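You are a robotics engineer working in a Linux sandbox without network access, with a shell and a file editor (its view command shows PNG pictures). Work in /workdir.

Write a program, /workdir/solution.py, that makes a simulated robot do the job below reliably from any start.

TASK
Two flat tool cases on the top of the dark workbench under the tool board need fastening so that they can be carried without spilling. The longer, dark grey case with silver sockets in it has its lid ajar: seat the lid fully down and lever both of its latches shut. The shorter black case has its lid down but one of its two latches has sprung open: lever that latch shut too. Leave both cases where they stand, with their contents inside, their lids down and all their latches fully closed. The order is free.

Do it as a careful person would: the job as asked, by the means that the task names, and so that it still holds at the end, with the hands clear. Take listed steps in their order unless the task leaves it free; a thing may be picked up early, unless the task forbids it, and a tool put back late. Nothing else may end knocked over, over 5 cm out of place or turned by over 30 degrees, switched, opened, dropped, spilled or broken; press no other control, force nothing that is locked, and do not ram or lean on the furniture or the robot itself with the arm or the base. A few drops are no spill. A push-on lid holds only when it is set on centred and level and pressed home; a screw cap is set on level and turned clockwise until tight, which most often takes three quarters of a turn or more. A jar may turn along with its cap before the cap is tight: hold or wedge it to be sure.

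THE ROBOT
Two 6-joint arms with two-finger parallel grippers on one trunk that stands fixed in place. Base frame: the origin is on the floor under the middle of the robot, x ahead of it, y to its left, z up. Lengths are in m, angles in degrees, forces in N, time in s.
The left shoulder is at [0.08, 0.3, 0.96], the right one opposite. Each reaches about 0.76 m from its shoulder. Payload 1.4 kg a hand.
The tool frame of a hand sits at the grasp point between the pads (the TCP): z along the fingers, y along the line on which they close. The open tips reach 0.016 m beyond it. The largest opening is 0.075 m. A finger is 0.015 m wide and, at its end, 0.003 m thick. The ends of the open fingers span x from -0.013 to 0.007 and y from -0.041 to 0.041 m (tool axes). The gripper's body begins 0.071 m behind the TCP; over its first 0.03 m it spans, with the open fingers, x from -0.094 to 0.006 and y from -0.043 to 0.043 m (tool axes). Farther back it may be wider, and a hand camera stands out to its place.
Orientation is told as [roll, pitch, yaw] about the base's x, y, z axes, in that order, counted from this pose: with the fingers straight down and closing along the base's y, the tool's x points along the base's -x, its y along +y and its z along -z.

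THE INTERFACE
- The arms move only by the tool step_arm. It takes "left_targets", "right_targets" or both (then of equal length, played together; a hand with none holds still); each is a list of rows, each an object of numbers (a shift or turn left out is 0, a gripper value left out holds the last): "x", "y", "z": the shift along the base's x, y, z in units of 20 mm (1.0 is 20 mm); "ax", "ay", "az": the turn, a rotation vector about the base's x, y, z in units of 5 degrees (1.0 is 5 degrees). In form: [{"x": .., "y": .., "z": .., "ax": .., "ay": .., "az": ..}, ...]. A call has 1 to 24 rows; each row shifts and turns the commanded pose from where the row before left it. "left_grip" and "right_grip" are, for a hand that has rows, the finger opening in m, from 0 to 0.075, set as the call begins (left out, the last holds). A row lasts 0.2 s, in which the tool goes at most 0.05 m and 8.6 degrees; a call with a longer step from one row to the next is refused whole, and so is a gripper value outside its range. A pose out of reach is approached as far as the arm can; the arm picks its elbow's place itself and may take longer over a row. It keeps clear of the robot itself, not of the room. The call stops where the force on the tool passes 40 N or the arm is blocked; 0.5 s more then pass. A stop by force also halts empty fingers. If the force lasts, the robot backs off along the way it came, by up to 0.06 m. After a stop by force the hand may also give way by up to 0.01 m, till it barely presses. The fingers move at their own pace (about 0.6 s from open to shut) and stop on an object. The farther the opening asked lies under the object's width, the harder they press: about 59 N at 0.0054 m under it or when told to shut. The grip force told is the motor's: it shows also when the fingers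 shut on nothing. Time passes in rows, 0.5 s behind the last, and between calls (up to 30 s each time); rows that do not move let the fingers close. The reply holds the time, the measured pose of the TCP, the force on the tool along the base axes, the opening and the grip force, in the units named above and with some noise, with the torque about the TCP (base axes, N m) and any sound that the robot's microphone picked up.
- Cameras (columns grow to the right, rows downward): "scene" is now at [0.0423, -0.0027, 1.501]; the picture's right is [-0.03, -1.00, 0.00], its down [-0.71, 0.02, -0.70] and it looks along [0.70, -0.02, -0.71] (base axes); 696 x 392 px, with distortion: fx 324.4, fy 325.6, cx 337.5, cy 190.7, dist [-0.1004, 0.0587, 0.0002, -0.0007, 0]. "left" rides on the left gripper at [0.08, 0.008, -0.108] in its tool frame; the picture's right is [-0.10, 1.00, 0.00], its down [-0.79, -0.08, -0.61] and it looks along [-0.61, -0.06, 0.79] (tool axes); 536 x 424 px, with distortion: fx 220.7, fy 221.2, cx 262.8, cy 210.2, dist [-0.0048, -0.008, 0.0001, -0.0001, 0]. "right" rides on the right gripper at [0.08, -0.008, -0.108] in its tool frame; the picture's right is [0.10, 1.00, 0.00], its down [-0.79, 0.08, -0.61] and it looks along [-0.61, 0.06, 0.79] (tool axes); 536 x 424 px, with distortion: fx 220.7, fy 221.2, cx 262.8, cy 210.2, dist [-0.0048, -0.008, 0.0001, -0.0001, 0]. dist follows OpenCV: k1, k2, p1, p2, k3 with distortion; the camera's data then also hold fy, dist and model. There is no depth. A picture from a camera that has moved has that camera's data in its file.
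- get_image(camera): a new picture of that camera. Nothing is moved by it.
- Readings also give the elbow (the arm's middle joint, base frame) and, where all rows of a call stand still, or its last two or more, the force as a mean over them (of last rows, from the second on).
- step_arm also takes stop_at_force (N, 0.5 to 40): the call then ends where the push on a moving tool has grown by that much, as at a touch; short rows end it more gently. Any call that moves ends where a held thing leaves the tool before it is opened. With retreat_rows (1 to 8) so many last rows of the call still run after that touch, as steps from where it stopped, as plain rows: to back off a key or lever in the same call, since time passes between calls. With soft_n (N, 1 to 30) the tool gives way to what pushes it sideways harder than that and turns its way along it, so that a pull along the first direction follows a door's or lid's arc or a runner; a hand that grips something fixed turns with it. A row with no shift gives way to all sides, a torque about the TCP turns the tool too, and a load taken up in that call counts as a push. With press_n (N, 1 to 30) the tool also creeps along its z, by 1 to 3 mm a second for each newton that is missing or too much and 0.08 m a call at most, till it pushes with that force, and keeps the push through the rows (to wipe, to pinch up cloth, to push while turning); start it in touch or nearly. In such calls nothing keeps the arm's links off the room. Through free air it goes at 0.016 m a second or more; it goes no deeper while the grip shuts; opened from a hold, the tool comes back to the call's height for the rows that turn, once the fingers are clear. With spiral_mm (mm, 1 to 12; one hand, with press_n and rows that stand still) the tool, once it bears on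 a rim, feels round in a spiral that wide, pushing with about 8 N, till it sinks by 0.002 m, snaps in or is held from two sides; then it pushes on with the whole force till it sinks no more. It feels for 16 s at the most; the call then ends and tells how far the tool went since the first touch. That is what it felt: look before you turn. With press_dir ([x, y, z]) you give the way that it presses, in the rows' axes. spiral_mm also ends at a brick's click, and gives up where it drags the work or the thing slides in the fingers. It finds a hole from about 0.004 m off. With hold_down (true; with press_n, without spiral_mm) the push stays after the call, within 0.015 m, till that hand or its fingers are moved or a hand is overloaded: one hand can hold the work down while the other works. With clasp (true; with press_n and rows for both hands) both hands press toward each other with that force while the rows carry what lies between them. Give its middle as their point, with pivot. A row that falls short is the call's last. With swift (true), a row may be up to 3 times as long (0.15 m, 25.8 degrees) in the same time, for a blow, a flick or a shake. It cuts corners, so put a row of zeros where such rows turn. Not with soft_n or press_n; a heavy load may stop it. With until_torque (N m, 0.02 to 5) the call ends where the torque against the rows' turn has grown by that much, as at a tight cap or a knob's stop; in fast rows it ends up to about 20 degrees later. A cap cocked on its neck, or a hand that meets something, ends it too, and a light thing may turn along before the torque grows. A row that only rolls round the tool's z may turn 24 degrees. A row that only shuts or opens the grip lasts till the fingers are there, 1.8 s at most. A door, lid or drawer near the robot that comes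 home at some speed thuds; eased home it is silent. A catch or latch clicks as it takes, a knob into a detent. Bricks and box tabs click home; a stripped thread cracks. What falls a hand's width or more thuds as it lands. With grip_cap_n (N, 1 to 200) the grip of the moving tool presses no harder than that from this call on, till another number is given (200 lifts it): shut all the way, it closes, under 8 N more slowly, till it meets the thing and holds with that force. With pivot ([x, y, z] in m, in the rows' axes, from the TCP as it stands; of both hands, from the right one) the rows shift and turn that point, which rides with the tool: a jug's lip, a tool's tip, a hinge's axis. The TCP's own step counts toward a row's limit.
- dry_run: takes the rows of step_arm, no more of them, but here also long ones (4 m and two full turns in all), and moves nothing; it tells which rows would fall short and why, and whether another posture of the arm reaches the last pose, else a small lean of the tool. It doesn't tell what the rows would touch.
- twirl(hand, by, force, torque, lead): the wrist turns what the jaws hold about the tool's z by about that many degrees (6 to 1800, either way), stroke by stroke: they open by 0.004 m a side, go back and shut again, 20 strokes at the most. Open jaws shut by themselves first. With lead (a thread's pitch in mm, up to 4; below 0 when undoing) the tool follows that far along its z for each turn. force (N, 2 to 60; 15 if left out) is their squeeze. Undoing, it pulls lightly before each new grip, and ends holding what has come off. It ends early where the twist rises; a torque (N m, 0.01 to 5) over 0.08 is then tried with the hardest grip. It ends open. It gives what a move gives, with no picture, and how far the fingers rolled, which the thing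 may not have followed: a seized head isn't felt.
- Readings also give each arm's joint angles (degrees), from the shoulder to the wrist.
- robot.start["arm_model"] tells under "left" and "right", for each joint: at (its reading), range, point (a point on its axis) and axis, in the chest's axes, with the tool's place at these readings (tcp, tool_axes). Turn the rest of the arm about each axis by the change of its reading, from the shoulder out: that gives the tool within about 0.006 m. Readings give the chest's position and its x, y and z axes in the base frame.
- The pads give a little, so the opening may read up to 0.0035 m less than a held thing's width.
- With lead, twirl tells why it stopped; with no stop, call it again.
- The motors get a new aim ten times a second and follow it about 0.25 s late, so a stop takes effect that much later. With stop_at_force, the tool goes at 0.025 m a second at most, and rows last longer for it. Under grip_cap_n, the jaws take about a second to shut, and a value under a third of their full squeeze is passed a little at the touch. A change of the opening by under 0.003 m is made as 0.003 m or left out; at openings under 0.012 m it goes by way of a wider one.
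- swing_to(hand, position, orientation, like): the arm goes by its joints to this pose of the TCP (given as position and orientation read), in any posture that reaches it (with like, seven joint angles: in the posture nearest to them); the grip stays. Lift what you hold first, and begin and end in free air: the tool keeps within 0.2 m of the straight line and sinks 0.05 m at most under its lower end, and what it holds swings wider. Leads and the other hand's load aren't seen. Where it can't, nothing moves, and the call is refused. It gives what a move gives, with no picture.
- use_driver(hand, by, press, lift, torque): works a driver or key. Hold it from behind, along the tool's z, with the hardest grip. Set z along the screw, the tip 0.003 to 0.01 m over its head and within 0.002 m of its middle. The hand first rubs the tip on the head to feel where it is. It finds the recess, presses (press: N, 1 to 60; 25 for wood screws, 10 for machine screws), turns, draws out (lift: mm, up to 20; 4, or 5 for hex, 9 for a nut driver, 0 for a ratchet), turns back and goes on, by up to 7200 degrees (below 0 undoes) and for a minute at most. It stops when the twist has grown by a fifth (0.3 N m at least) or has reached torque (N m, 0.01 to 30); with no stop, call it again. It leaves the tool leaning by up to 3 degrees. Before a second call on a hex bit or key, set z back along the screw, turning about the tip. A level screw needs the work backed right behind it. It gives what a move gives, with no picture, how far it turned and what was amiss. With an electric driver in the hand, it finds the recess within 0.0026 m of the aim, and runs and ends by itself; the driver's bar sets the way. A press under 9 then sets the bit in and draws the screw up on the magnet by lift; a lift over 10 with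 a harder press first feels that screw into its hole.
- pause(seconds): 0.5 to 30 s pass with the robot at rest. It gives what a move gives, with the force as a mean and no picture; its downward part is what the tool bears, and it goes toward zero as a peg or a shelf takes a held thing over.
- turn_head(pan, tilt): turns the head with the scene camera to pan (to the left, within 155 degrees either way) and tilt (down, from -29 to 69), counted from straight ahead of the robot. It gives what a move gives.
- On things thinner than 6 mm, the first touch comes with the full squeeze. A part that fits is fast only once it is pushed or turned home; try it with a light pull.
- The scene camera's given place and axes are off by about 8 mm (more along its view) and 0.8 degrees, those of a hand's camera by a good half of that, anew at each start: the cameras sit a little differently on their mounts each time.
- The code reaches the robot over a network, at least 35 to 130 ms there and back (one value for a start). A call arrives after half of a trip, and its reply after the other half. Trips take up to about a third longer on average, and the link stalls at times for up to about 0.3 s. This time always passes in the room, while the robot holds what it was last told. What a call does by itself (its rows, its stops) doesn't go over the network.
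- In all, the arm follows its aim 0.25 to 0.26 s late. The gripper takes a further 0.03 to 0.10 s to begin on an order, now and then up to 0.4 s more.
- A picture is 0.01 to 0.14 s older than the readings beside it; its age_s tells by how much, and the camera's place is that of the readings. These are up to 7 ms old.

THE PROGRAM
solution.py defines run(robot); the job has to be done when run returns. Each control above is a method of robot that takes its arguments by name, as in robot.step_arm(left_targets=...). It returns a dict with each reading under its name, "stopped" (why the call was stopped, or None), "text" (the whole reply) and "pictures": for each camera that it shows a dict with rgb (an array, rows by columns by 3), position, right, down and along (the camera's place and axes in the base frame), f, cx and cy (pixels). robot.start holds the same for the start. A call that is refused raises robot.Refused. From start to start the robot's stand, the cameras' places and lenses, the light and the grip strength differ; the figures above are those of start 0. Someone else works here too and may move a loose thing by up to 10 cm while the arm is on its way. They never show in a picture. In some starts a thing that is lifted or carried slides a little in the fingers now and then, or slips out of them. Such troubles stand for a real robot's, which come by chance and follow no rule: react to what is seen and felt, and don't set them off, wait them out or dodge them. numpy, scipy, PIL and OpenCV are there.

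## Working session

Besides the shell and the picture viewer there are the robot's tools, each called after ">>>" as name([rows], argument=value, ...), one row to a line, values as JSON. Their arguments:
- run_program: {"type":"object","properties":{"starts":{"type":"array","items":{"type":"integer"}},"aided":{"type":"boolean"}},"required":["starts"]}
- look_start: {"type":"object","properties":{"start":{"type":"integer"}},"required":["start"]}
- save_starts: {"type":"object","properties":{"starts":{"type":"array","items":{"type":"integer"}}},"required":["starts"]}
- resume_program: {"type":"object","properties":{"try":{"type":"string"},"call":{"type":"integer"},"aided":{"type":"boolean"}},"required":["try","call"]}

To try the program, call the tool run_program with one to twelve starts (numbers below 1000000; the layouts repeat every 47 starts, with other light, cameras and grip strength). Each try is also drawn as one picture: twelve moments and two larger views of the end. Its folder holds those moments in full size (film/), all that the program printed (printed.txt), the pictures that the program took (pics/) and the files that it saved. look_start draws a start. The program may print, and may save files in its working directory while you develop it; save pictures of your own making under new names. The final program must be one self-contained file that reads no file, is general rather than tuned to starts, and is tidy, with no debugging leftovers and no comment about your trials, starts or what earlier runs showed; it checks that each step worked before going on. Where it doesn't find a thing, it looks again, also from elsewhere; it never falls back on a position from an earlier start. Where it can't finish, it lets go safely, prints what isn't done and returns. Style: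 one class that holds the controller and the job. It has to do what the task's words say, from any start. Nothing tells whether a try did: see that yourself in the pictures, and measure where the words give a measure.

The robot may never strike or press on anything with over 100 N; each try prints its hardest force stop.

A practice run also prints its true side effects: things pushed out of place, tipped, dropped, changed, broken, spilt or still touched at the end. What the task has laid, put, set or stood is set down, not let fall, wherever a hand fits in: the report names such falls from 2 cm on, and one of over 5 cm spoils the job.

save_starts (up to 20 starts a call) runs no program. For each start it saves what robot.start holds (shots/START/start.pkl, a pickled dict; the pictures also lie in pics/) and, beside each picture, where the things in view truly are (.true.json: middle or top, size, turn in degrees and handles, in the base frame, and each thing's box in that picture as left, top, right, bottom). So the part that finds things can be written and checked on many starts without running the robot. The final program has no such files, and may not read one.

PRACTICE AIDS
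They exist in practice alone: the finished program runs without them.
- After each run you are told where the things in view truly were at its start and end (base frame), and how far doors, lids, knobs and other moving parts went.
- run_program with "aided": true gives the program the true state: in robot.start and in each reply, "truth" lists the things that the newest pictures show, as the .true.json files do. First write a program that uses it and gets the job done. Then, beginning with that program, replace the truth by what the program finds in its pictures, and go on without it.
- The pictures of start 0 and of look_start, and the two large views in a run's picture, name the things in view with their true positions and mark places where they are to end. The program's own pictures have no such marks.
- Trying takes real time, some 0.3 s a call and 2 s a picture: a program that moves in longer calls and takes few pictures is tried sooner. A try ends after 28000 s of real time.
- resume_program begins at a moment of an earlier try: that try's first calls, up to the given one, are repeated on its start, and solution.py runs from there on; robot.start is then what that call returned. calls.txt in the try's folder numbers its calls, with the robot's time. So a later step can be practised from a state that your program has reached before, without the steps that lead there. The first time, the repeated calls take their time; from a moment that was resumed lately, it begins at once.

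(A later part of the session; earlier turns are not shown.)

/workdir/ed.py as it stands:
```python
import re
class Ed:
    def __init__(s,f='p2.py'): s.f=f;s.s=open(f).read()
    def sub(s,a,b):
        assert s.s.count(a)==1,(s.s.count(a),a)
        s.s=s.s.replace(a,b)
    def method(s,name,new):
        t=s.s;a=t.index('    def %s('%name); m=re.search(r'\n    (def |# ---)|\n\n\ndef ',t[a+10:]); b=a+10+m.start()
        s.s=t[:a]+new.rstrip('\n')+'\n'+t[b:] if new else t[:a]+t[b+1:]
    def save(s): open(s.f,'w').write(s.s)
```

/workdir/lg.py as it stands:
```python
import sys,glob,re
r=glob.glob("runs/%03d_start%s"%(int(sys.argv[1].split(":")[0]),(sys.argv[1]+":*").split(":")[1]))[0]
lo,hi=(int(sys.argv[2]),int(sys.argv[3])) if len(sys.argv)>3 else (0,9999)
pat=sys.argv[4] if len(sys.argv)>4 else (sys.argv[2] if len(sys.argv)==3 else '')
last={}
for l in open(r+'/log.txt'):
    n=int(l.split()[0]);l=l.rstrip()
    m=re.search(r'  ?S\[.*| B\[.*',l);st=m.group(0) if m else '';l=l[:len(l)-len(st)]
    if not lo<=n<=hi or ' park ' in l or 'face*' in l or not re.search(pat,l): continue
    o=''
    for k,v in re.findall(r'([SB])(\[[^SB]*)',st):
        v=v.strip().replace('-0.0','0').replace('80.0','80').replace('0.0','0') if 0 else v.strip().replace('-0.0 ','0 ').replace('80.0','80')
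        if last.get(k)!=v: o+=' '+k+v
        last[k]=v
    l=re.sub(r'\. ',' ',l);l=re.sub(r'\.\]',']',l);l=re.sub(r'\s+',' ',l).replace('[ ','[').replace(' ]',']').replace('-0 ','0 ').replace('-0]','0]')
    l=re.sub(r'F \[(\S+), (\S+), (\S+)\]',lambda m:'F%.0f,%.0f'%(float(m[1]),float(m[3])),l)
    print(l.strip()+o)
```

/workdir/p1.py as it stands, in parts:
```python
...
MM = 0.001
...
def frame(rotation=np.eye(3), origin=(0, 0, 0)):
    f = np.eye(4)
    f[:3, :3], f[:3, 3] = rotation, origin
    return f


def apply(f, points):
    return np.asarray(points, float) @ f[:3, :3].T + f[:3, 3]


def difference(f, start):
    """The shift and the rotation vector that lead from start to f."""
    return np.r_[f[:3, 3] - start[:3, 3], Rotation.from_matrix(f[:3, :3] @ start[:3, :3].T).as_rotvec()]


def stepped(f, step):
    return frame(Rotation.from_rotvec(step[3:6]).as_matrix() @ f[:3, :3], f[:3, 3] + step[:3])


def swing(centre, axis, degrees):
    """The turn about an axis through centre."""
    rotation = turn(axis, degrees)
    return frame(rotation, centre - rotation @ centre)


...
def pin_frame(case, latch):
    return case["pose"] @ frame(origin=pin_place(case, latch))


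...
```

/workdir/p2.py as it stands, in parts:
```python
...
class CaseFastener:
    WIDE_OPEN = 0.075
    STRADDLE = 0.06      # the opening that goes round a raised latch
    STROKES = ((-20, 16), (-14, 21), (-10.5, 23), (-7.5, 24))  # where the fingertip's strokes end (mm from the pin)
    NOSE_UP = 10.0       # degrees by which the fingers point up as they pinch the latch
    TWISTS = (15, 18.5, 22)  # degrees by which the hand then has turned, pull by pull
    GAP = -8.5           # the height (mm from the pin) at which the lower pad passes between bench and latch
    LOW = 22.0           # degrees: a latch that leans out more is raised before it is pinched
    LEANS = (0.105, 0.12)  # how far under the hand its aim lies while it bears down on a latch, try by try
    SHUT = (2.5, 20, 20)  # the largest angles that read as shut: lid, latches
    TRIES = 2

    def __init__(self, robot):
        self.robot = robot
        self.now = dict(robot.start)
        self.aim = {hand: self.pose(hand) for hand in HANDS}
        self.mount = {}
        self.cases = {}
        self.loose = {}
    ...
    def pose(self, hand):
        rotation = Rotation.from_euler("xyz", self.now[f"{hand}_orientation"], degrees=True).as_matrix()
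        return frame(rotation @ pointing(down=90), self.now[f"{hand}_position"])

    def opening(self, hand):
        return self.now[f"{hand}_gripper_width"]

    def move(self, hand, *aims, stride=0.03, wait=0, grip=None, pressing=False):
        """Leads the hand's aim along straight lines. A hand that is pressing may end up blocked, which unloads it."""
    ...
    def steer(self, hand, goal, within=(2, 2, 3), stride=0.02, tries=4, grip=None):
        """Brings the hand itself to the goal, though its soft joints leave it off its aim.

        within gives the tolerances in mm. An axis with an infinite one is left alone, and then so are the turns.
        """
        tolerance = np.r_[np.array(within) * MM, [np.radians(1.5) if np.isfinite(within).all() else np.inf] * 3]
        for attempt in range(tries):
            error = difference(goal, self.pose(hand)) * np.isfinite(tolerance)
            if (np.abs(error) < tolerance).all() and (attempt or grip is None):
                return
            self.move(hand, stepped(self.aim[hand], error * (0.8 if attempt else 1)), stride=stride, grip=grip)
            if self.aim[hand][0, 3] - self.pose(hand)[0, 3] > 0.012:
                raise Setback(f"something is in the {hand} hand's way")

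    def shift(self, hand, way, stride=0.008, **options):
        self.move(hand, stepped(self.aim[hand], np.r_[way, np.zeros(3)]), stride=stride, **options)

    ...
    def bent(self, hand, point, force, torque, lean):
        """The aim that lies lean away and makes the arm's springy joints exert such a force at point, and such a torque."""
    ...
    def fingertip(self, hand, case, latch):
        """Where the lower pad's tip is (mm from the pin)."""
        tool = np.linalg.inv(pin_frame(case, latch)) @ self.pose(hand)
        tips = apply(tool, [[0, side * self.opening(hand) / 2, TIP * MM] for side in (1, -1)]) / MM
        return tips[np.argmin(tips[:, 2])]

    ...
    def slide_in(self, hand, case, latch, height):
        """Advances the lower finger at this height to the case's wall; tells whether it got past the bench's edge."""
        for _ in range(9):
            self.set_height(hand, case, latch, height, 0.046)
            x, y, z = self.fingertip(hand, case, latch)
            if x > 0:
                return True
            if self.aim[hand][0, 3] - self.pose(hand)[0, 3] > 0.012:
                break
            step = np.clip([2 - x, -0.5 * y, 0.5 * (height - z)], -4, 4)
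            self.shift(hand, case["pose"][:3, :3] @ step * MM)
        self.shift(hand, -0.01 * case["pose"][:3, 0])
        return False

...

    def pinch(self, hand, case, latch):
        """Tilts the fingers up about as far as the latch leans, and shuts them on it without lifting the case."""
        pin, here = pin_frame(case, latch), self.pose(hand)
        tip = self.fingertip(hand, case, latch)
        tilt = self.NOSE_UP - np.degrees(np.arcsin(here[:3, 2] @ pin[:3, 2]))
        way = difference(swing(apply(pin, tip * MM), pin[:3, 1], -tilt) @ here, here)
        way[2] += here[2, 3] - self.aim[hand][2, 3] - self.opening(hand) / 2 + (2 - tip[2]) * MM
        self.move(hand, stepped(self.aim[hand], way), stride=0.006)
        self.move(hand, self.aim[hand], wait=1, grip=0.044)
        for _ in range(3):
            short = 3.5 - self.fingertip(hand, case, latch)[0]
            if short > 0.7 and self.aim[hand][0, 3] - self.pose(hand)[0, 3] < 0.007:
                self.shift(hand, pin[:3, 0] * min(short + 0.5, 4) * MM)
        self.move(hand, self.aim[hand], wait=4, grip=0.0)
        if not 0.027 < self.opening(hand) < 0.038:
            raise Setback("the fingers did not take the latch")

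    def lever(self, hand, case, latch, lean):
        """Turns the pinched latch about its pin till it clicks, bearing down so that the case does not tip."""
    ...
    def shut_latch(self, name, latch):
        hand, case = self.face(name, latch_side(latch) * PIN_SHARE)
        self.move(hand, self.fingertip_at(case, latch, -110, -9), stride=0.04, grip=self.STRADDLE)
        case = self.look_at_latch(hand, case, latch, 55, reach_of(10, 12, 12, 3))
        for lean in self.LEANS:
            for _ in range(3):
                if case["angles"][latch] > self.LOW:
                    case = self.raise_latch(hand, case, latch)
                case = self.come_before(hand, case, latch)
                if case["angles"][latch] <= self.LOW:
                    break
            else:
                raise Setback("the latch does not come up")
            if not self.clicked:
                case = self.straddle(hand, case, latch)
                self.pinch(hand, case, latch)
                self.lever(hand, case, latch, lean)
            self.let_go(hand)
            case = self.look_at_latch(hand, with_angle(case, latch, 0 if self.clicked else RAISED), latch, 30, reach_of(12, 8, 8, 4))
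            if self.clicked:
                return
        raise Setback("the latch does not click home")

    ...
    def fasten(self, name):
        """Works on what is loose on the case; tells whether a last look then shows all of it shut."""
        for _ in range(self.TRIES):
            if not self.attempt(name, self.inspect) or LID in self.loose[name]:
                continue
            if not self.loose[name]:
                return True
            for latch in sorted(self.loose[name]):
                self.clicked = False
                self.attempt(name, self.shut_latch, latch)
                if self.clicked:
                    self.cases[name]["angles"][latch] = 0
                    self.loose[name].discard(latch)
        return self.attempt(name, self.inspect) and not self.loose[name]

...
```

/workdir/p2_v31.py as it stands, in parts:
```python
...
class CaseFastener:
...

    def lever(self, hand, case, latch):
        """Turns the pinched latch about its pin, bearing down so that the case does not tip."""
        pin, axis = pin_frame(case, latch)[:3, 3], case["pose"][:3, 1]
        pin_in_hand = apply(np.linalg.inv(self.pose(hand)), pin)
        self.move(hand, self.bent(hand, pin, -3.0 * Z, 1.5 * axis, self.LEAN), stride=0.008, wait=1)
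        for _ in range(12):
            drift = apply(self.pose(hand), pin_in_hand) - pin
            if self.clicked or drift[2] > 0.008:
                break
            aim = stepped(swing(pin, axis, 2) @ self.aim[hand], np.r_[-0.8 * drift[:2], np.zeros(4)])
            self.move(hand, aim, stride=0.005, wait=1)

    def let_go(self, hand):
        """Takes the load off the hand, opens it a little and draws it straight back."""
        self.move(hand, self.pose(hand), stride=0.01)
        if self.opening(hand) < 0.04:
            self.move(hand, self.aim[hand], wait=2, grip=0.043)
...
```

```bash
cd /workdir && cat > e37.py <<'EOF'
from ed import *
e=Ed()
e.sub("TWISTS = (15, 18.5, 22)  # degrees by which the hand then has turned, pull by pull","TWISTS = (17, 20.5, 23.5)  # degrees by which the hand then has turned, pull by pull")
e.sub("GAP = -8.5 ","GAP = -7.5 ")
e.sub("    LEANS = (0.105, 0.12)  # how far under the hand its aim lies while it bears down on a latch, try by try\n",
      "    LEAN = 0.125         # how far under the hand its aim lies while it bears down on a latch\n")
e.sub("TRIES = 2","TRIES = 3")
e.sub('''    def opening(self, hand):''','''    def lag(self, hand):
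        """How far the hand trails its aim on the way ahead."""
        return self.aim[hand][0, 3] - self.pose(hand)[0, 3]

    def opening(self, hand):''')
e.sub("if self.aim[hand][0, 3] - self.pose(hand)[0, 3] > 0.012:\n                raise","if self.lag(hand) > 0.012:\n                raise")
e.sub("if self.aim[hand][0, 3] - self.pose(hand)[0, 3] > 0.012:\n                break","if self.lag(hand) > 0.01:\n                break")
e.sub('self.shift(hand, -0.01 * case["pose"][:3, 0])\n        return False','self.shift(hand, -(self.lag(hand) + 0.01) * case["pose"][:3, 0])\n        return False')
e.method('pinch','''    def pinch(self, hand, case, latch):
        """Tilts the fingers up about as far as the latch leans, and shuts them on it; tells whether they hold it well."""
        pin, here = pin_frame(case, latch), self.pose(hand)
        tip = self.fingertip(hand, case, latch)
        tilt = self.NOSE_UP - np.degrees(np.arcsin(here[:3, 2] @ pin[:3, 2]))
        way = difference(swing(apply(pin, tip * MM), pin[:3, 1], -tilt) @ here, here)
        way[2] += here[2, 3] - self.aim[hand][2, 3] - self.opening(hand) / 2 + (2 - tip[2]) * MM
        self.move(hand, stepped(self.aim[hand], way), stride=0.006)
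        self.move(hand, self.aim[hand], wait=1, grip=0.044)
        for _ in range(4):
            short = 3.5 - self.fingertip(hand, case, latch)[0]
            if short > 0.9 and self.lag(hand) < 0.012:
                self.shift(hand, pin[:3, 0] * min(short + 0.5, 4) * MM)
        if self.fingertip(hand, case, latch)[0] < 1:
            return False
        self.move(hand, self.aim[hand], wait=4, grip=0.0)
        return 0.027 < self.opening(hand) < 0.038
''')
e.method('lever','''    def lever(self, hand, case, latch):
        """Turns the pinched latch about its pin till it clicks, bearing down the harder if the case tips up."""
        pin, axis, taken = pin_frame(case, latch)[:3, 3], case["pose"][:3, 1], self.pose(hand)
        held, lean = apply(np.linalg.inv(taken), pin), self.LEAN
        for goal in self.TWISTS:
            if self.clicked:
                break
            lift = max((apply(self.pose(hand), held) - pin)[2], 0)
            lean += 0.018 * (lift > 0.005)
            twist = max(goal - np.degrees(difference(self.pose(hand), taken)[3:] @ axis), 1)
            aim = frame(origin=-lift * Z) @ self.bent(hand, pin, -3.0 * Z, 1.5 * axis, lean)
            centre = pin - Z * lean / 3  # the aim's wrist lies lower than the true one, and so must its pivot
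            turned = [swing(centre, axis, part) @ aim for part in np.linspace(0, twist, int(twist / 1.5) + 2)]
            self.move(hand, *turned, stride=0.015, pressing=True)
        self.move(hand, stepped(self.pose(hand), np.r_[0, 0, -0.012, 0, 0, 0]), stride=0.015)
''')
e.sub("for lean in self.LEANS:","for _ in range(self.TRIES):")
e.sub('''                self.pinch(hand, case, latch)
                self.lever(hand, case, latch, lean)''','''                if self.pinch(hand, case, latch):
                    self.lever(hand, case, latch)''')
e.save()
EOF
python e37.py && cat p1.py p2.py dev.py > solution.py && python -c "import solution" && cp p2.py p2_v37.py
```

```text
(no output)
```

>>> run_program(starts=[5,6,7,8,9], aided=true)

```text
start 5: the program ran to its end; ended at 258 s after 165 calls; force stops 0; side effects: none; picture: runs/037_start5/film.png
truly, at the start (base frame, m): bit case left latch middle [0.564, -0.13, 1.087], turned to 80.0 degrees (shut 0.0, open 80.0); socket set case lid middle [0.646, 0.05, 1.136], turned to 29.7 degrees (shut 0.0, open 105.0); socket set case left latch middle [0.57, 0.146, 1.087], turned to 80.0 degrees (shut 0.0, open 80.0); socket set case right latch middle [0.57, -0.046, 1.087], turned to 80.0 degrees (shut 0.0, open 80.0); bit case right latch middle [0.576, -0.27, 1.105], turned to 0.0 degrees (shut 0.0, open 80.0); bit case middle [0.622, -0.2, 1.091], turned -90.0 degrees; quarter-inch socket middle [0.614, 0.155, 1.092], turned -90.0 degrees; bit case lid middle [0.623, -0.2, 1.116], turned to -0.0 degrees (shut 0.0, open 105.0); quarter-inch socket middle [0.614, 0.125, 1.092], turned -90.0 degrees; quarter-inch socket middle [0.614, 0.095, 1.092], turned -90.0 degrees; quarter-inch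 socket middle [0.614, 0.065, 1.092], turned -90.0 degrees; glove tub middle [0.7, 0.207, 0.665], turned -90.0 degrees; socket set case middle [0.632, 0.05, 1.089], turned -90.0 degrees; patch kit case right latch middle [0.718, 0.415, 1.1], turned to 0.0 degrees (shut 0.0, open 80.0); quarter-inch socket middle [0.614, 0.035, 1.092], turned -90.0 degrees; pannier bag middle [0.78, 0.387, 0.764], turned -90.0 degrees
truly, at the end (base frame, m): bit case left latch middle [0.587, -0.122, 1.105], turned to 0.0 degrees (shut 0.0, open 80.0); socket set case lid middle [0.647, 0.051, 1.115], turned to -0.0 degrees (shut 0.0, open 105.0); socket set case left latch middle [0.594, 0.147, 1.106], turned to 0.0 degrees (shut 0.0, open 80.0); socket set case right latch middle [0.595, -0.046, 1.106], turned to 0.0 degrees (shut 0.0, open 80.0); bit case right latch middle [0.574, -0.262, 1.105], turned to 0.0 degrees (shut 0.0, open 80.0); bit case middle [0.625, -0.196, 1.091], turned -95.0 degrees; bit case lid middle [0.627, -0.196, 1.116], turned to -0.0 degrees (shut 0.0, open 105.0); patch kit case right latch middle [0.718, 0.415, 1.1], turned to 0.0 degrees (shut 0.0, open 80.0); patch kit case left latch middle [0.708, 0.489, 1.1], turned to 0.0 degrees (shut 0.0, open 80.0); socket set case middle [0.644, 0.051, 1.089], turned -90.0 degrees; saddle bag middle [0.68, 0.579, 1.095], turned -80.0 degrees; patch kit case middle [0.752, 0.457, 1.087], turned -82.0 degrees; bench mat middle [0.76, -0.443, 1.076], turned -89.0 degrees; patch kit case lid middle [0.754, 0.458, 1.107], turned to -0.0 degrees (shut 0.0, open 105.0)
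truly, parts that move: bit case left latch turns from 0 (shut) to 80 (open) degrees: 80 at the start, -0 to 80 on the way, 0 at the end; socket set case lid turns from 0 (shut) to 105 (open) degrees: 29.7 at the start, -0 to 29.7 on the way, -0 at the end; socket set case left latch turns from 0 (shut) to 80 (open) degrees: 80 at the start, -0 to 80 on the way, 0 at the end; socket set case right latch turns from 0 (shut) to 80 (open) degrees: 80 at the start, 0 to 80 on the way, 0 at the end; bit case right latch turns from 0 (shut) to 80 (open) degrees: 0 at the start, 0 to 0 on the way, 0 at the end; bit case lid turns from 0 (shut) to 105 (open) degrees: -0 at the start, -0 to -0 on the way, -0 at the end; patch kit case right latch turns from 0 (shut) to 80 (open) degrees: 0 at the start, 0 to 0 on the way, 0 at the end; patch kit case left latch turns from 0 (shut) to 80 (open) degrees: 0 at the start, 0 to 0 on the way, 0 at the end

start 6: the program ran to its end; ended at 256 s after 169 calls; force stops 0; side effects: none; picture: runs/037_start6/film.png
truly, at the start (base frame, m): bit case left latch middle [0.614, -0.08, 1.087], turned to 80.0 degrees (shut 0.0, open 80.0); socket set case lid middle [0.696, 0.1, 1.136], turned to 29.7 degrees (shut 0.0, open 105.0); socket set case left latch middle [0.62, 0.196, 1.087], turned to 80.0 degrees (shut 0.0, open 80.0); socket set case right latch middle [0.62, 0.004, 1.087], turned to 80.0 degrees (shut 0.0, open 80.0); bit case right latch middle [0.626, -0.22, 1.105], turned to 0.0 degrees (shut 0.0, open 80.0); quarter-inch socket middle [0.664, 0.205, 1.092], turned -90.0 degrees; quarter-inch socket middle [0.664, 0.175, 1.092], turned -90.0 degrees; quarter-inch socket middle [0.664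, 0.145, 1.092], turned -90.0 degrees; bit case middle [0.672, -0.15, 1.091], turned -90.0 degrees; quarter-inch socket middle [0.664, 0.115, 1.092], turned -90.0 degrees; bit case lid middle [0.673, -0.15, 1.116], turned to -0.0 degrees (shut 0.0, open 105.0); quarter-inch socket middle [0.664, 0.085, 1.092], turned -90.0 degrees; socket set case middle [0.682, 0.1, 1.089], turned -90.0 degrees; glove tub middle [0.75, 0.257, 0.665], turned -90.0 degrees; quarter-inch socket middle [0.664, 0.055, 1.092], turned -90.0 degrees
truly, at the end (base frame, m): bit case left latch middle [0.624, -0.079, 1.105], turned to 0.0 degrees (shut 0.0, open 80.0); socket set case lid middle [0.694, 0.097, 1.115], turned to 0.1 degrees (shut 0.0, open 105.0); socket set case left latch middle [0.642, 0.193, 1.106], turned to 0.0 degrees (shut 0.0, open 80.0); socket set case right latch middle [0.642, 0.001, 1.106], turned to 0.0 degrees (shut 0.0, open 80.0); bit case right latch middle [0.626, -0.219, 1.105], turned to 0.0 degrees (shut 0.0, open 80.0); bit case middle [0.67, -0.148, 1.091], turned -89.0 degrees; bit case lid middle [0.672, -0.148, 1.116], turned to -0.0 degrees (shut 0.0, open 105.0); socket set case middle [0.692, 0.097, 1.089], turned -90.0 degrees; patch kit case right latch middle [0.768, 0.465, 1.1], turned to 0.0 degrees (shut 0.0, open 80.0); patch kit case left latch middle [0.758, 0.539, 1.1], turned to 0.0 degrees (shut 0.0, open 80.0); bench mat middle [0.81, -0.393, 1.076], turned -89.0 degrees
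truly, parts that move: bit case left latch turns from 0 (shut) to 80 (open) degrees: 80 at the start, -0 to 80 on the way, 0 at the end; socket set case lid turns from 0 (shut) to 105 (open) degrees: 29.7 at the start, -0 to 29.7 on the way, 0.1 at the end; socket set case left latch turns from 0 (shut) to 80 (open) degrees: 80 at the start, -0 to 80 on the way, 0 at the end; socket set case right latch turns from 0 (shut) to 80 (open) degrees: 80 at the start, -0 to 80 on the way, 0 at the end; bit case right latch turns from 0 (shut) to 80 (open) degrees: 0 at the start, 0 to 0 on the way, 0 at the end; bit case lid turns from 0 (shut) to 105 (open) degrees: -0 at the start, -0 to -0 on the way, -0 at the end; patch kit case right latch turns from 0 (shut) to 80 (open) degrees: 0 at the start, 0 to 0 on the way, 0 at the end; patch kit case left latch turns from 0 (shut) to 80 (open) degrees: 0 at the start, 0 to 0 on the way, 0 at the end

start 7: the program ran to its end; ended at 277 s after 171 calls; force stops 0; side effects: none; picture: runs/037_start7/film.png
truly, at the start (base frame, m): bit case left latch middle [0.664, -0.13, 1.087], turned to 80.0 degrees (shut 0.0, open 80.0); socket set case lid middle [0.746, 0.05, 1.136], turned to 29.7 degrees (shut 0.0, open 105.0); socket set case left latch middle [0.67, 0.146, 1.087], turned to 80.0 degrees (shut 0.0, open 80.0); socket set case right latch middle [0.67, -0.046, 1.087], turned to 80.0 degrees (shut 0.0, open 80.0); bit case right latch middle [0.676, -0.27, 1.105], turned to 0.0 degrees (shut 0.0, open 80.0); bit case middle [0.722, -0.2, 1.091], turned -90.0 degrees; quarter-inch socket middle [0.714, 0.155, 1.092], turned -90.0 degrees; bit case lid middle [0.723, -0.2, 1.116],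 turned to -0.0 degrees (shut 0.0, open 105.0); quarter-inch socket middle [0.714, 0.125, 1.092], turned -90.0 degrees; quarter-inch socket middle [0.714, 0.095, 1.092], turned -90.0 degrees; quarter-inch socket middle [0.714, 0.065, 1.092], turned -90.0 degrees
truly, at the end (base frame, m): bit case left latch middle [0.688, -0.124, 1.105], turned to 0.0 degrees (shut 0.0, open 80.0); socket set case lid middle [0.741, 0.049, 1.115], turned to 0.0 degrees (shut 0.0, open 105.0); socket set case left latch middle [0.689, 0.145, 1.106], turned to 0.0 degrees (shut 0.0, open 80.0); socket set case right latch middle [0.689, -0.047, 1.106], turned to 0.0 degrees (shut 0.0, open 80.0); bit case right latch middle [0.677, -0.264, 1.105], turned to 0.0 degrees (shut 0.0, open 80.0); bit case middle [0.728, -0.198, 1.091], turned -94.0 degrees; bit case lid middle [0.729, -0.198, 1.116], turned to -0.0 degrees (shut 0.0, open 105.0); patch kit case right latch middle [0.818, 0.415, 1.1], turned to 0.0 degrees (shut 0.0, open 80.0)
truly, parts that move: bit case left latch turns from 0 (shut) to 80 (open) degrees: 80 at the start, -0 to 80 on the way, 0 at the end; socket set case lid turns from 0 (shut) to 105 (open) degrees: 29.7 at the start, -0 to 29.7 on the way, 0 at the end; socket set case left latch turns from 0 (shut) to 80 (open) degrees: 80 at the start, -0 to 80 on the way, 0 at the end; socket set case right latch turns from 0 (shut) to 80 (open) degrees: 80 at the start, 0 to 80 on the way, 0 at the end; bit case right latch turns from 0 (shut) to 80 (open) degrees: 0 at the start, 0 to 0 on the way, 0 at the end; bit case lid turns from 0 (shut) to 105 (open) degrees: -0 at the start, -0 to -0 on the way, -0 at the end; patch kit case right latch turns from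 0 (shut) to 80 (open) degrees: 0 at the start, 0 to 0 on the way, 0 at the end; patch kit case lid turns from 0 (shut) to 105 (open) degrees: -0 at the start, -0 to -0 on the way, -0 at the end

start 8: the program ran to its end; ended at 268 s after 175 calls; force stops 0; side effects: none; picture: runs/037_start8/film.png
truly, at the start (base frame, m): bit case left latch middle [0.614, -0.13, 1.087], turned to 80.0 degrees (shut 0.0, open 80.0); socket set case lid middle [0.696, 0.05, 1.136], turned to 29.7 degrees (shut 0.0, open 105.0); socket set case left latch middle [0.62, 0.146, 1.087], turned to 80.0 degrees (shut 0.0, open 80.0); socket set case right latch middle [0.62, -0.046, 1.087], turned to 80.0 degrees (shut 0.0, open 80.0); bit case right latch middle [0.626, -0.27, 1.105], turned to 0.0 degrees (shut 0.0, open 80.0); bit case middle [0.672, -0.2, 1.091], turned -90.0 degrees; quarter-inch socket middle [0.664, 0.155, 1.092], turned -90.0 degrees; bit case lid middle [0.673, -0.2, 1.116], turned to -0.0 degrees (shut 0.0, open 105.0); quarter-inch socket middle [0.664, 0.125, 1.092], turned -90.0 degrees; quarter-inch socket middle [0.664, 0.095, 1.092], turned -90.0 degrees; quarter-inch socket middle [0.664, 0.065, 1.092], turned -90.0 degrees; glove tub middle [0.75, 0.207, 0.665], turned -90.0 degrees; quarter-inch socket middle [0.664, 0.035, 1.092], turned -90.0 degrees; socket set case middle [0.682, 0.05, 1.089], turned -90.0 degrees; patch kit case right latch middle [0.768, 0.415, 1.1], turned to 0.0 degrees (shut 0.0, open 80.0); quarter-inch socket middle [0.664, 0.005, 1.092], turned -90.0 degrees
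truly, at the end (base frame, m): bit case left latch middle [0.642, -0.121, 1.105], turned to 0.0 degrees (shut 0.0, open 80.0); socket set case lid middle [0.682, 0.049, 1.115], turned to 0.0 degrees (shut 0.0, open 105.0); socket set case left latch middle [0.627, 0.144, 1.106], turned to 0.0 degrees (shut 0.0, open 80.0); socket set case right latch middle [0.632, -0.048, 1.106], turned to 0.0 degrees (shut 0.0, open 80.0); bit case right latch middle [0.625, -0.261, 1.105], turned to 0.0 degrees (shut 0.0, open 80.0); bit case middle [0.678, -0.196, 1.091], turned -97.0 degrees; bit case lid middle [0.68, -0.197, 1.117], turned to 0.1 degrees (shut 0.0, open 105.0); patch kit case right latch middle [0.768, 0.415, 1.1], turned to 0.0 degrees (shut 0.0, open 80.0); socket set case middle [0.679, 0.049, 1.089], turned -88.0 degrees; patch kit case left latch middle [0.758, 0.489, 1.1], turned to 0.0 degrees (shut 0.0, open 80.0); saddle bag middle [0.73, 0.579, 1.095], turned -80.0 degrees; bench mat middle [0.81, -0.443, 1.076], turned -89.0 degrees; patch kit case middle [0.802, 0.457, 1.087], turned -82.0 degrees; patch kit case lid middle [0.804, 0.458, 1.107], turned to -0.0 degrees (shut 0.0, open 105.0)
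truly, parts that move: bit case left latch turns from 0 (shut) to 80 (open) degrees: 80 at the start, 0 to 80 on the way, 0 at the end; socket set case lid turns from 0 (shut) to 105 (open) degrees: 29.7 at the start, -0 to 29.7 on the way, 0 at the end; socket set case left latch turns from 0 (shut) to 80 (open) degrees: 80 at the start, 0 to 80 on the way, 0 at the end; socket set case right latch turns from 0 (shut) to 80 (open) degrees: 80 at the start, 0 to 80 on the way, 0 at the end; bit case right latch turns from 0 (shut) to 80 (open) degrees: 0 at the start, 0 to 0 on the way, 0 at the end; bit case lid turns from 0 (shut) to 105 (open) degrees: -0 at the start, -0 to 0.1 on the way, 0.1 at the end; patch kit case right latch turns from 0 (shut) to 80 (open) degrees: 0 at the start, 0 to 0 on the way, 0 at the end; patch kit case left latch turns from 0 (shut) to 80 (open) degrees: 0 at the start, 0 to 0 on the way, 0 at the end
bit case: the right hand does not see it clearly

start 9: the program ran to its end; ended at 261 s after 161 calls; force stops 0; side effects: none; picture: runs/037_start9/film.png
truly, at the start (base frame, m): bit case left latch middle [0.614, -0.18, 1.087], turned to 80.0 degrees (shut 0.0, open 80.0); socket set case lid middle [0.696, 0.0, 1.136], turned to 29.7 degrees (shut 0.0, open 105.0); socket set case left latch middle [0.62, 0.096, 1.087], turned to 80.0 degrees (shut 0.0, open 80.0); socket set case right latch middle [0.62, -0.096, 1.087], turned to 80.0 degrees (shut 0.0, open 80.0); bit case right latch middle [0.626, -0.32, 1.105], turned to 0.0 degrees (shut 0.0, open 80.0); bit case middle [0.672, -0.25, 1.091], turned -90.0 degrees; bit case lid middle [0.673, -0.25, 1.116], turned to -0.0 degrees (shut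 0.0, open 105.0); quarter-inch socket middle [0.664, 0.105, 1.092], turned -90.0 degrees; quarter-inch socket middle [0.664, 0.075, 1.092], turned -90.0 degrees; quarter-inch socket middle [0.664, 0.045, 1.092], turned -90.0 degrees; quarter-inch socket middle [0.664, -0.045, 1.092], turned -90.0 degrees; patch kit case right latch middle [0.768, 0.365, 1.1], turned to 0.0 degrees (shut 0.0, open 80.0); glove tub middle [0.75, 0.157, 0.665], turned -90.0 degrees; quarter-inch socket middle [0.664, -0.015, 1.092], turned -90.0 degrees; quarter-inch socket middle [0.664, 0.015, 1.092], turned -90.0 degrees; patch kit case left latch middle [0.758, 0.439, 1.1], turned to 0.0 degrees (shut 0.0, open 80.0)
truly, at the end (base frame, m): bit case left latch middle [0.634, -0.176, 1.105], turned to 0.0 degrees (shut 0.0, open 80.0); socket set case lid middle [0.688, -0.002, 1.115], turned to -0.0 degrees (shut 0.0, open 105.0); socket set case left latch middle [0.638, 0.096, 1.106], turned to 0.0 degrees (shut 0.0, open 80.0); socket set case right latch middle [0.633, -0.097, 1.106], turned to 0.0 degrees (shut 0.0, open 80.0); bit case right latch middle [0.627, -0.316, 1.105], turned to 0.0 degrees (shut 0.0, open 80.0); bit case middle [0.676, -0.248, 1.091], turned -93.0 degrees; bit case lid middle [0.677, -0.248, 1.116], turned to -0.0 degrees (shut 0.0, open 105.0); patch kit case right latch middle [0.768, 0.365, 1.1], turned to 0.0 degrees (shut 0.0, open 80.0); patch kit case left latch middle [0.758, 0.439, 1.1], turned to 0.0 degrees (shut 0.0, open 80.0); saddle bag middle [0.73, 0.529, 1.095], turned -80.0 degrees; patch kit case middle [0.802, 0.407, 1.087], turned -82.0 degrees; patch kit case lid middle [0.804, 0.408, 1.107], turned to -0.0 degrees (shut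 0.0, open 105.0)
truly, parts that move: bit case left latch turns from 0 (shut) to 80 (open) degrees: 80 at the start, 0 to 80 on the way, 0 at the end; socket set case lid turns from 0 (shut) to 105 (open) degrees: 29.7 at the start, -0 to 29.7 on the way, -0 at the end; socket set case left latch turns from 0 (shut) to 80 (open) degrees: 80 at the start, 0 to 80 on the way, 0 at the end; socket set case right latch turns from 0 (shut) to 80 (open) degrees: 80 at the start, 0 to 80 on the way, 0 at the end; bit case right latch turns from 0 (shut) to 80 (open) degrees: 0 at the start, 0 to 0 on the way, 0 at the end; bit case lid turns from 0 (shut) to 105 (open) degrees: -0 at the start, -0 to -0 on the way, -0 at the end; patch kit case right latch turns from 0 (shut) to 80 (open) degrees: 0 at the start, 0 to 0 on the way, 0 at the end; patch kit case left latch turns from 0 (shut) to 80 (open) degrees: 0 at the start, 0 to 0 on the way, 0 at the end
```

```bash
cd /workdir && for s in 5 6 7 8 9; do echo "== $s"; python lg.py 37:$s 0 9999 'lever|LOOK str|FAILED|w3[0-9]\.' | grep -v raise | grep -v set_h| cut -c1-150; done
```

```text
== 5
51 LOOK straddle match 0.64 moved [0.3 0.4 -0.2 0.1 0.1 0.1] angles [0.3 9.3 80] tip [1.5 -0.6 -8.7]
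57 pinch l [4 0.9 -4.2] p14 e [-5 1 10] [0 -1 0] F-4,2 T0.00 w32.7 S[0 12.0 80]10 3 t0
58 lever l [1.1 -3.1 -2.5] p-3 e [21 -7 117] [-12 -22 0] F-1,0 T-0.27 w31.7 BLOCKED S[0 1.2 80]9 3 t0
59 lever l [1.4 -3.2 -0.7] p-6 e [24 -5 119] [-11 -22 2] F-1,-1 T-0.35 w31.7 heard: click BLOCKED S[0 0 80]9 8 t2
60 lever l [1.3 -2.8 -2.4] p-5 e [0 0 10] [0 -1 0] F0,4 T-0.24 w31.7 S[0 0 80]9 7 t1
92 LOOK straddle match 0.59 moved [0.9 -0.4 -0.7 -0.3 -0.1 0.3] angles [0.1 -0.7 13.3] tip [0.2 0.3 -7.6] S[0 0.0 13.4]10 12 t0
98 pinch r [3.7 0.9 -1.9] p13 e [-10 -1 12] [1 -1 -2] F-7,1 T0.18 w32.7 S[0 0.0 14.7]11 16 t1
99 lever r [-1.6 6.3 -11.6] p-6 e [16 17 105] [14 -17 2] F4,10 T-0.49 w32.3 S[0 0.0 2.0]10 12 t0
100 lever r [0 6.5 -0.4] p-6 e [19 14 127] [17 -22 0] F1,-0 T-0.35 w31.7 heard: click BLOCKED S[0 0.0 0.6]12 13 t2
101 lever r [-0.2 6.6 -2] p-5 e [0 0 10] [0 0 0] F1,3 T-0.33 w31.7 S[0 0.0 0.5]11 13 t2
144 LOOK straddle match 0.64 moved [-1.4 1 -1.1 0.5 0.6 -0.6] angles [0.3 11.4 -1.1] tip [2 -1.7 -6.2]
150 pinch r [4.5 0 -3.4] p19 e [-8 0 9] [-1 -6 0] F-6,2 T-0.10 w32.3 B[0 18.0 0.0]10 0 t2
151 lever r [2.1 1.3 3.9] p6 e [13 8 125] [7 -26 2] F0,-0 T-0.19 w32.0 BLOCKED B[0 13.0 0.0]8 -1 t2
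152 lever r [4.6 4.1 0.5] p-2 e [28 13 136] [9 -24 0] F-1,-0 T-0.24 w31.7 BLOCKED B[0 3.2 0.0]10 -3 t0
153 lever r [5 5 -1.8] p-5 e [29 14 135] [8 -24 0] F-2,-0 T-0.20 w31.7 heard: click BLOCKED B[0 0 0.0]11 -2 t1
154 lever r [4.6 4.5 -2.7] p-4 e [-1 -1 11] [0 -1 0] F0,3 T0.04 w31.7
== 6
52 LOOK straddle match 0.58 moved [0.9 -0.3 -0.4 0 0 0.4] angles [0.3 7.1 80] tip [1.7 0.1 -6.1] S[0 12.2 80]6 2 t0
55 pinch l [0.8 1 -4.2] p15 e [-2 -1 10] [0 -1 0] F-3,2 T0.15 w32.8 S[0 11.4 80]9 3 t0
56 lever l [-1.7 -3.4 0.1] p-2 e [19 -4 119] [-7 -22 1] F0,0 T-0.31 w31.7 BLOCKED S[0 1.6 80]7 4 t1
57 lever l [-2.3 -2.9 -1.2] p-5 e [21 0 117] [-6 -22 2] F-1,1 T-0.26 w31.9 heard: click BLOCKED S[0 0 80]7 5 t1
58 lever l [-2.7 -2.6 -2.5] p-5 e [-1 0 10] [0 -1 0] F2,4 T0.22 w31.9 S[0 0.0 80]7 5 t0
94 LOOK straddle match 0.60 moved [1.5 1.3 -1.2 0.1 -0.2 -0.2] angles [0.1 -2.9 16.1] tip [1.7 -1.5 -5.1] S[0 0.0 14.4]8 9 t0
100 pinch l [4.3 -1.6 -3.1] p16 e [-8 -2 11] [-1 -4 1] F-8,2 T0.13 w32.9 S[0 0.0 14.5]9 14 t0
101 lever l [-0.6 -6.6 -3.5] p1 e [10 -2 120] [-12 -20 2] F-1,2 T0.09 w32.6 BLOCKED S[0 0.0 4.9]8 9 t0
102 lever l [0.3 -8.3 -3.2] p-4 e [18 -2 119] [-12 -18 3] F-0,1 T-0.10 w32.2 BLOCKED S[0 0.0 1.0]9 9 t0
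103 lever l [0 -9.6 -2.9] p-7 e [20 -2 120] [-12 -19 3] F-0,1 T-0.27 w32.2 heard: click BLOCKED S[0 0.0 -0.0]10 9 t0
104 lever l [0.1 -9.5 -3.6] p-6 e [0 0 11] [0 -1 0] F2,4 T0.30 w32.2 S[0 0.0 0.0]9 9 t1
150 LOOK straddle match 0.64 moved [0.1 0 0.6 0.1 -0.1 -0.3] angles [0.2 17.3 -3.8] tip [1.4 -0.5 -8.2]
155 pinch r [1.7 0.3 -3.8] p13 e [-4 -1 10] [1 -1 1] F-3,1 T0.01 w32.0
156 lever r [-2.2 0.4 -1.3] p-4 e [19 7 119] [9 -20 1] F-0,1 T-0.19 w31.9 BLOCKED B[0 1.8 0.0]3 0 t2
157 lever r [-2.1 -0.4 -1.9] p-7 e [23 10 116] [8 -20 0] F-1,2 T-0.10 w31.9 heard: click BLOCKED B[0 0 0.0]3 1 t1
158 lever r [-2 -0.6 -2.7] p-6 e [0 0 11] [1 -1 0] F0,2 T0.02 w31.9 B[0 0 0.0]3 1 t2
== 7
54 LOOK straddle match 0.63 moved [0.3 1 0 0.2 0.1 -0.1] angles [0.3 11.1 80] tip [0.9 -1.4 -9] S[0 11.7 80]5 2 t0
59 pinch l [3.1 -2.3 -3.2] p11 e [-3 0 11] [0 -1 0] F-5,0 T-0.10 w32.8 S[0 11.0 80]5 2 t0
60 lever l [-1.1 -3.1 -2.1] p-6 e [21 -5 117] [-8 -21 0] F-0,0 T-0.29 w31.9 BLOCKED S[0 1.8 80]7 4 t0
61 lever l [-2.7 -3.4 -0.6] p-10 e [22 -6 117] [-8 -21 1] F-2,-1 T-0.24 w31.9 heard: click BLOCKED S[0 0 80]7 3 t1
62 lever l [-2.4 -3.3 -2] p-9 e [0 0 10] [0 -1 0] F1,2 T-0.15 w31.9 S[0 0 80]7 3 t0
99 LOOK straddle match 0.57 moved [-0.1 -1.5 -0.7 -0.1 -0.3 0.2] angles [-0.2 80 17.6] tip [1.8 2.5 -6.8] S[0 0.0 15.7]8 7 t0
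103 pinch r [2.3 1.1 -3.1] p13 e [-4 -1 11] [1 -1 -1] F-2,2 T0.15 w32.8 S[0 0.0 15.6]8 7 t0
104 lever r [-3.6 4.7 -2.6] p-4 e [14 5 117] [12 -19 0] F-1,-1 T-0.26 w32.3 BLOCKED S[0 0.0 7.1]7 5 t1
105 lever r [-5.1 5.1 -4] p-8 e [17 3 116] [11 -19 -2] F-1,-1 T0.16 w32.3 BLOCKED S[0.0 0.0 2.0]5 4 t0
106 lever r [-5.4 5.1 -1] p-11 e [20 3 118] [10 -19 -2] F-1,-1 T-0.29 w32.3 BLOCKED S[0.0 0.0 1.7]4 3 t2
107 lever r [-3.1 5 -3.4] p-9 e [2 0 9] [0 -2 0] F9,5 T-0.27 w32.5 S[0.0 0.0 1.7]6 5 t0
150 LOOK straddle match 0.61 moved [-0.6 -0.3 -1.1 0.1 0.3 0] angles [0.5 9.3 -2.4] tip [3 1 -6.5]
156 pinch r [3.8 -0.2 -4] p18 e [-6 3 10] [0 -4 -1] F-6,3 T0.06 w32.8 B[0 13.6 0.0]11 -1 t3
157 lever r [1 1.9 9.1] p5 e [11 0 131] [6 -25 -1] F-2,1 T-0.23 w31.9 BLOCKED B[0 15.4 0.0]9 1 t6
158 lever r [4.2 2.1 -1.8] p-3 e [26 2 136] [7 -23 -2] F-3,-1 T-0.20 w31.9 heard: click BLOCKED B[0 0 0.0]12 1 t1
159 lever r [3.8 2.4 -2.6] p-3 e [0 0 11] [0 0 0] F1,3 T0.07 w31.9 B[0 0 0.0]12 1 t2
== 8
51 LOOK straddle match 0.64 moved [0 0.5 -0.6 0.1 0 -0.1] angles [0.2 14.1 80] tip [2 0.2 -7] S[0 12.1 80]4 1 t0
55 pinch l [2 -0.2 -5.1] p13 e [-4 -1 9] [-1 -1 0] F-2,2 T0.10 w32.7 S[0 11.6 80]5 2 t0
56 lever l [-2.6 -3.6 -2.6] p-4 e [19 -9 117] [-9 -21 -1] F-1,1 T0.14 w31.9 heard: click BLOCKED S[0 0.0 80]2 0 t0
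57 lever l [-3 -3.3 -3] p-4 e [-1 0 11] [0 -1 0] F4,3 T0.18 w31.9 S[0 0.0 80]1 -1 t1
90 LOOK straddle match 0.49 moved [0.6 -0.7 -0.1 0.2 -0.3 0] angles [-0.1 -2.3 16.9] tip [1.5 0.6 -6.7] S[0 0.0 14.0]3 2 t0
95 pinch r [3.9 0.3 -4.7] p15 e [-5 -1 9] [1 -1 0] F-5,2 T0.02 w32.7 S[0 0.0 13.9]4 7 t0
96 lever r [-1.9 4.3 -4] p-2 e [14 10 116] [14 -20 2] F-0,1 T-0.32 w32.7 heard: click BLOCKED S[0.0 0.0 0.1]-6 0 t0
97 lever r [-2.3 4 -4.9] p-2 e [0 0 11] [0 -1 0] F3,4 T0.19 w32.7 S[0.0 0.0 0.1]-6 -1 t1
150 LOOK straddle match 0.47 moved [0 -0.7 -1 0 0.3 -0.2] angles [0.3 7.3 -1.8] tip [1.9 0.2 -6.4] B[0 15.0 0.0]5 -1 t2
157 pinch r [5.1 1 -3.8] p21 e [-8 1 9] [0 -4 0] F-8,2 T0.04 w32.4 B[0 16.9 0.0]17 -1 t2
158 lever r [3.7 0.7 6.9] p9 e [8 1 131] [7 -25 1] F-5,3 T-0.22 w32.1 BLOCKED B[0 15.2 0.0]12 2 t5
159 lever r [6.6 3.7 -2.9] p1 e [23 8 137] [8 -23 0] F-2,0 T-0.17 w32.4 BLOCKED B[0 0.7 0.0]14 0 t1
160 lever r [7.9 5 -0.8] p-2 e [23 9 141] [9 -24 0] F-3,-1 T-0.19 w32.4 heard: click BLOCKED B[0 0.0 0.0]14 0 t2
161 lever r [7.6 4.7 -1.5] p-2 e [0 0 11] [0 0 0] F-0,4 T-0.02 w32.4 B[0 0.0 0.0]14 0 t1
165 LOOK look_at_latch FAILED
== 9
49 LOOK straddle match 0.66 moved [-0.7 0.5 -0.7 0.2 0.4 -0.1] angles [0.2 11.4 80] tip [1.4 0.1 -8.2] S[0 11.5 80]3 3 t0
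54 pinch l [3.2 -0.3 -3.9] p14 e [-5 1 10] [-1 -1 0] F-4,2 T0.01 w33.1 S[0 11.0 80]6 4 t0
55 lever l [-2 -4.3 -2.9] p-3 e [16 -8 116] [-12 -20 -1] F-1,1 T-0.16 w31.9 heard: click BLOCKED S[0 0.1 80]2 0 t0
56 lever l [-2.4 -4.2 -3.7] p-3 e [0 0 11] [0 0 0] F2,4 T0.18 w31.9 S[0 0.1 80]1 -1 t1
91 LOOK straddle match 0.53 moved [2 1.2 -0.4 -0.4 -0.1 -0.3] angles [-0.5 80 16.8] tip [-0.6 -2.2 -6.8] S[0 0.0 15.6]2 3 t0
93 LOOK straddle match 0.53 moved [-0.3 0 -0.3 0 0 0.2] angles [-0.5 80 16.8] tip [2.7 -1.1 -6.5]
96 pinch r [2.3 -0.5 -5.1] p10 e [0 -1 9] [1 -1 1] F-2,1 T-0.01 w32.3 S[0 0.0 15.5]2 2 t0
97 lever r [-2.3 1.3 -2.4] p-7 e [21 9 116] [12 -21 1] F1,-0 T-0.26 w32.3 BLOCKED S[0 0.0 3.2]3 2 t0
98 lever r [-2.8 0.9 -1.7] p-10 e [24 8 118] [11 -21 -2] F-2,0 T-0.27 w32.3 heard: click BLOCKED S[0 0.0 0.0]5 1 t0
99 lever r [-2.9 1.6 -2.7] p-10 e [0 1 11] [0 -1 0] F3,3 T0.27 w32.3 S[0 0.0 0.0]5 2 t1
144 LOOK straddle match 0.57 moved [-0.3 1.9 0.2 0.1 0.3 0.2] angles [0.4 10.8 -2.2] tip [2.5 -1.8 -7.7]
147 pinch r [1.8 -2 -2.6] p16 e [-2 2 11] [0 -3 -1] F0,2 T0.01 w31.9 B[0 15.1 0.0]7 -1 t2
148 lever r [-0.6 -0.3 -1.5] p0 e [18 3 117] [4 -23 -1] F0,1 T-0.17 w31.5 BLOCKED B[0 2.4 0.0]7 0 t3
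149 lever r [0.6 -0.6 -0.8] p-4 e [23 4 117] [4 -21 0] F-1,0 T-0.18 w31.5 heard: click BLOCKED B[0 0.0 0.0]9 1 t1
150 lever r [-0.4 -0.4 -1.7] p-4 e [-1 0 11] [1 -1 0] F1,4 T0.04 w31.5 B[0 0.0 0.0]8 0 t2
```

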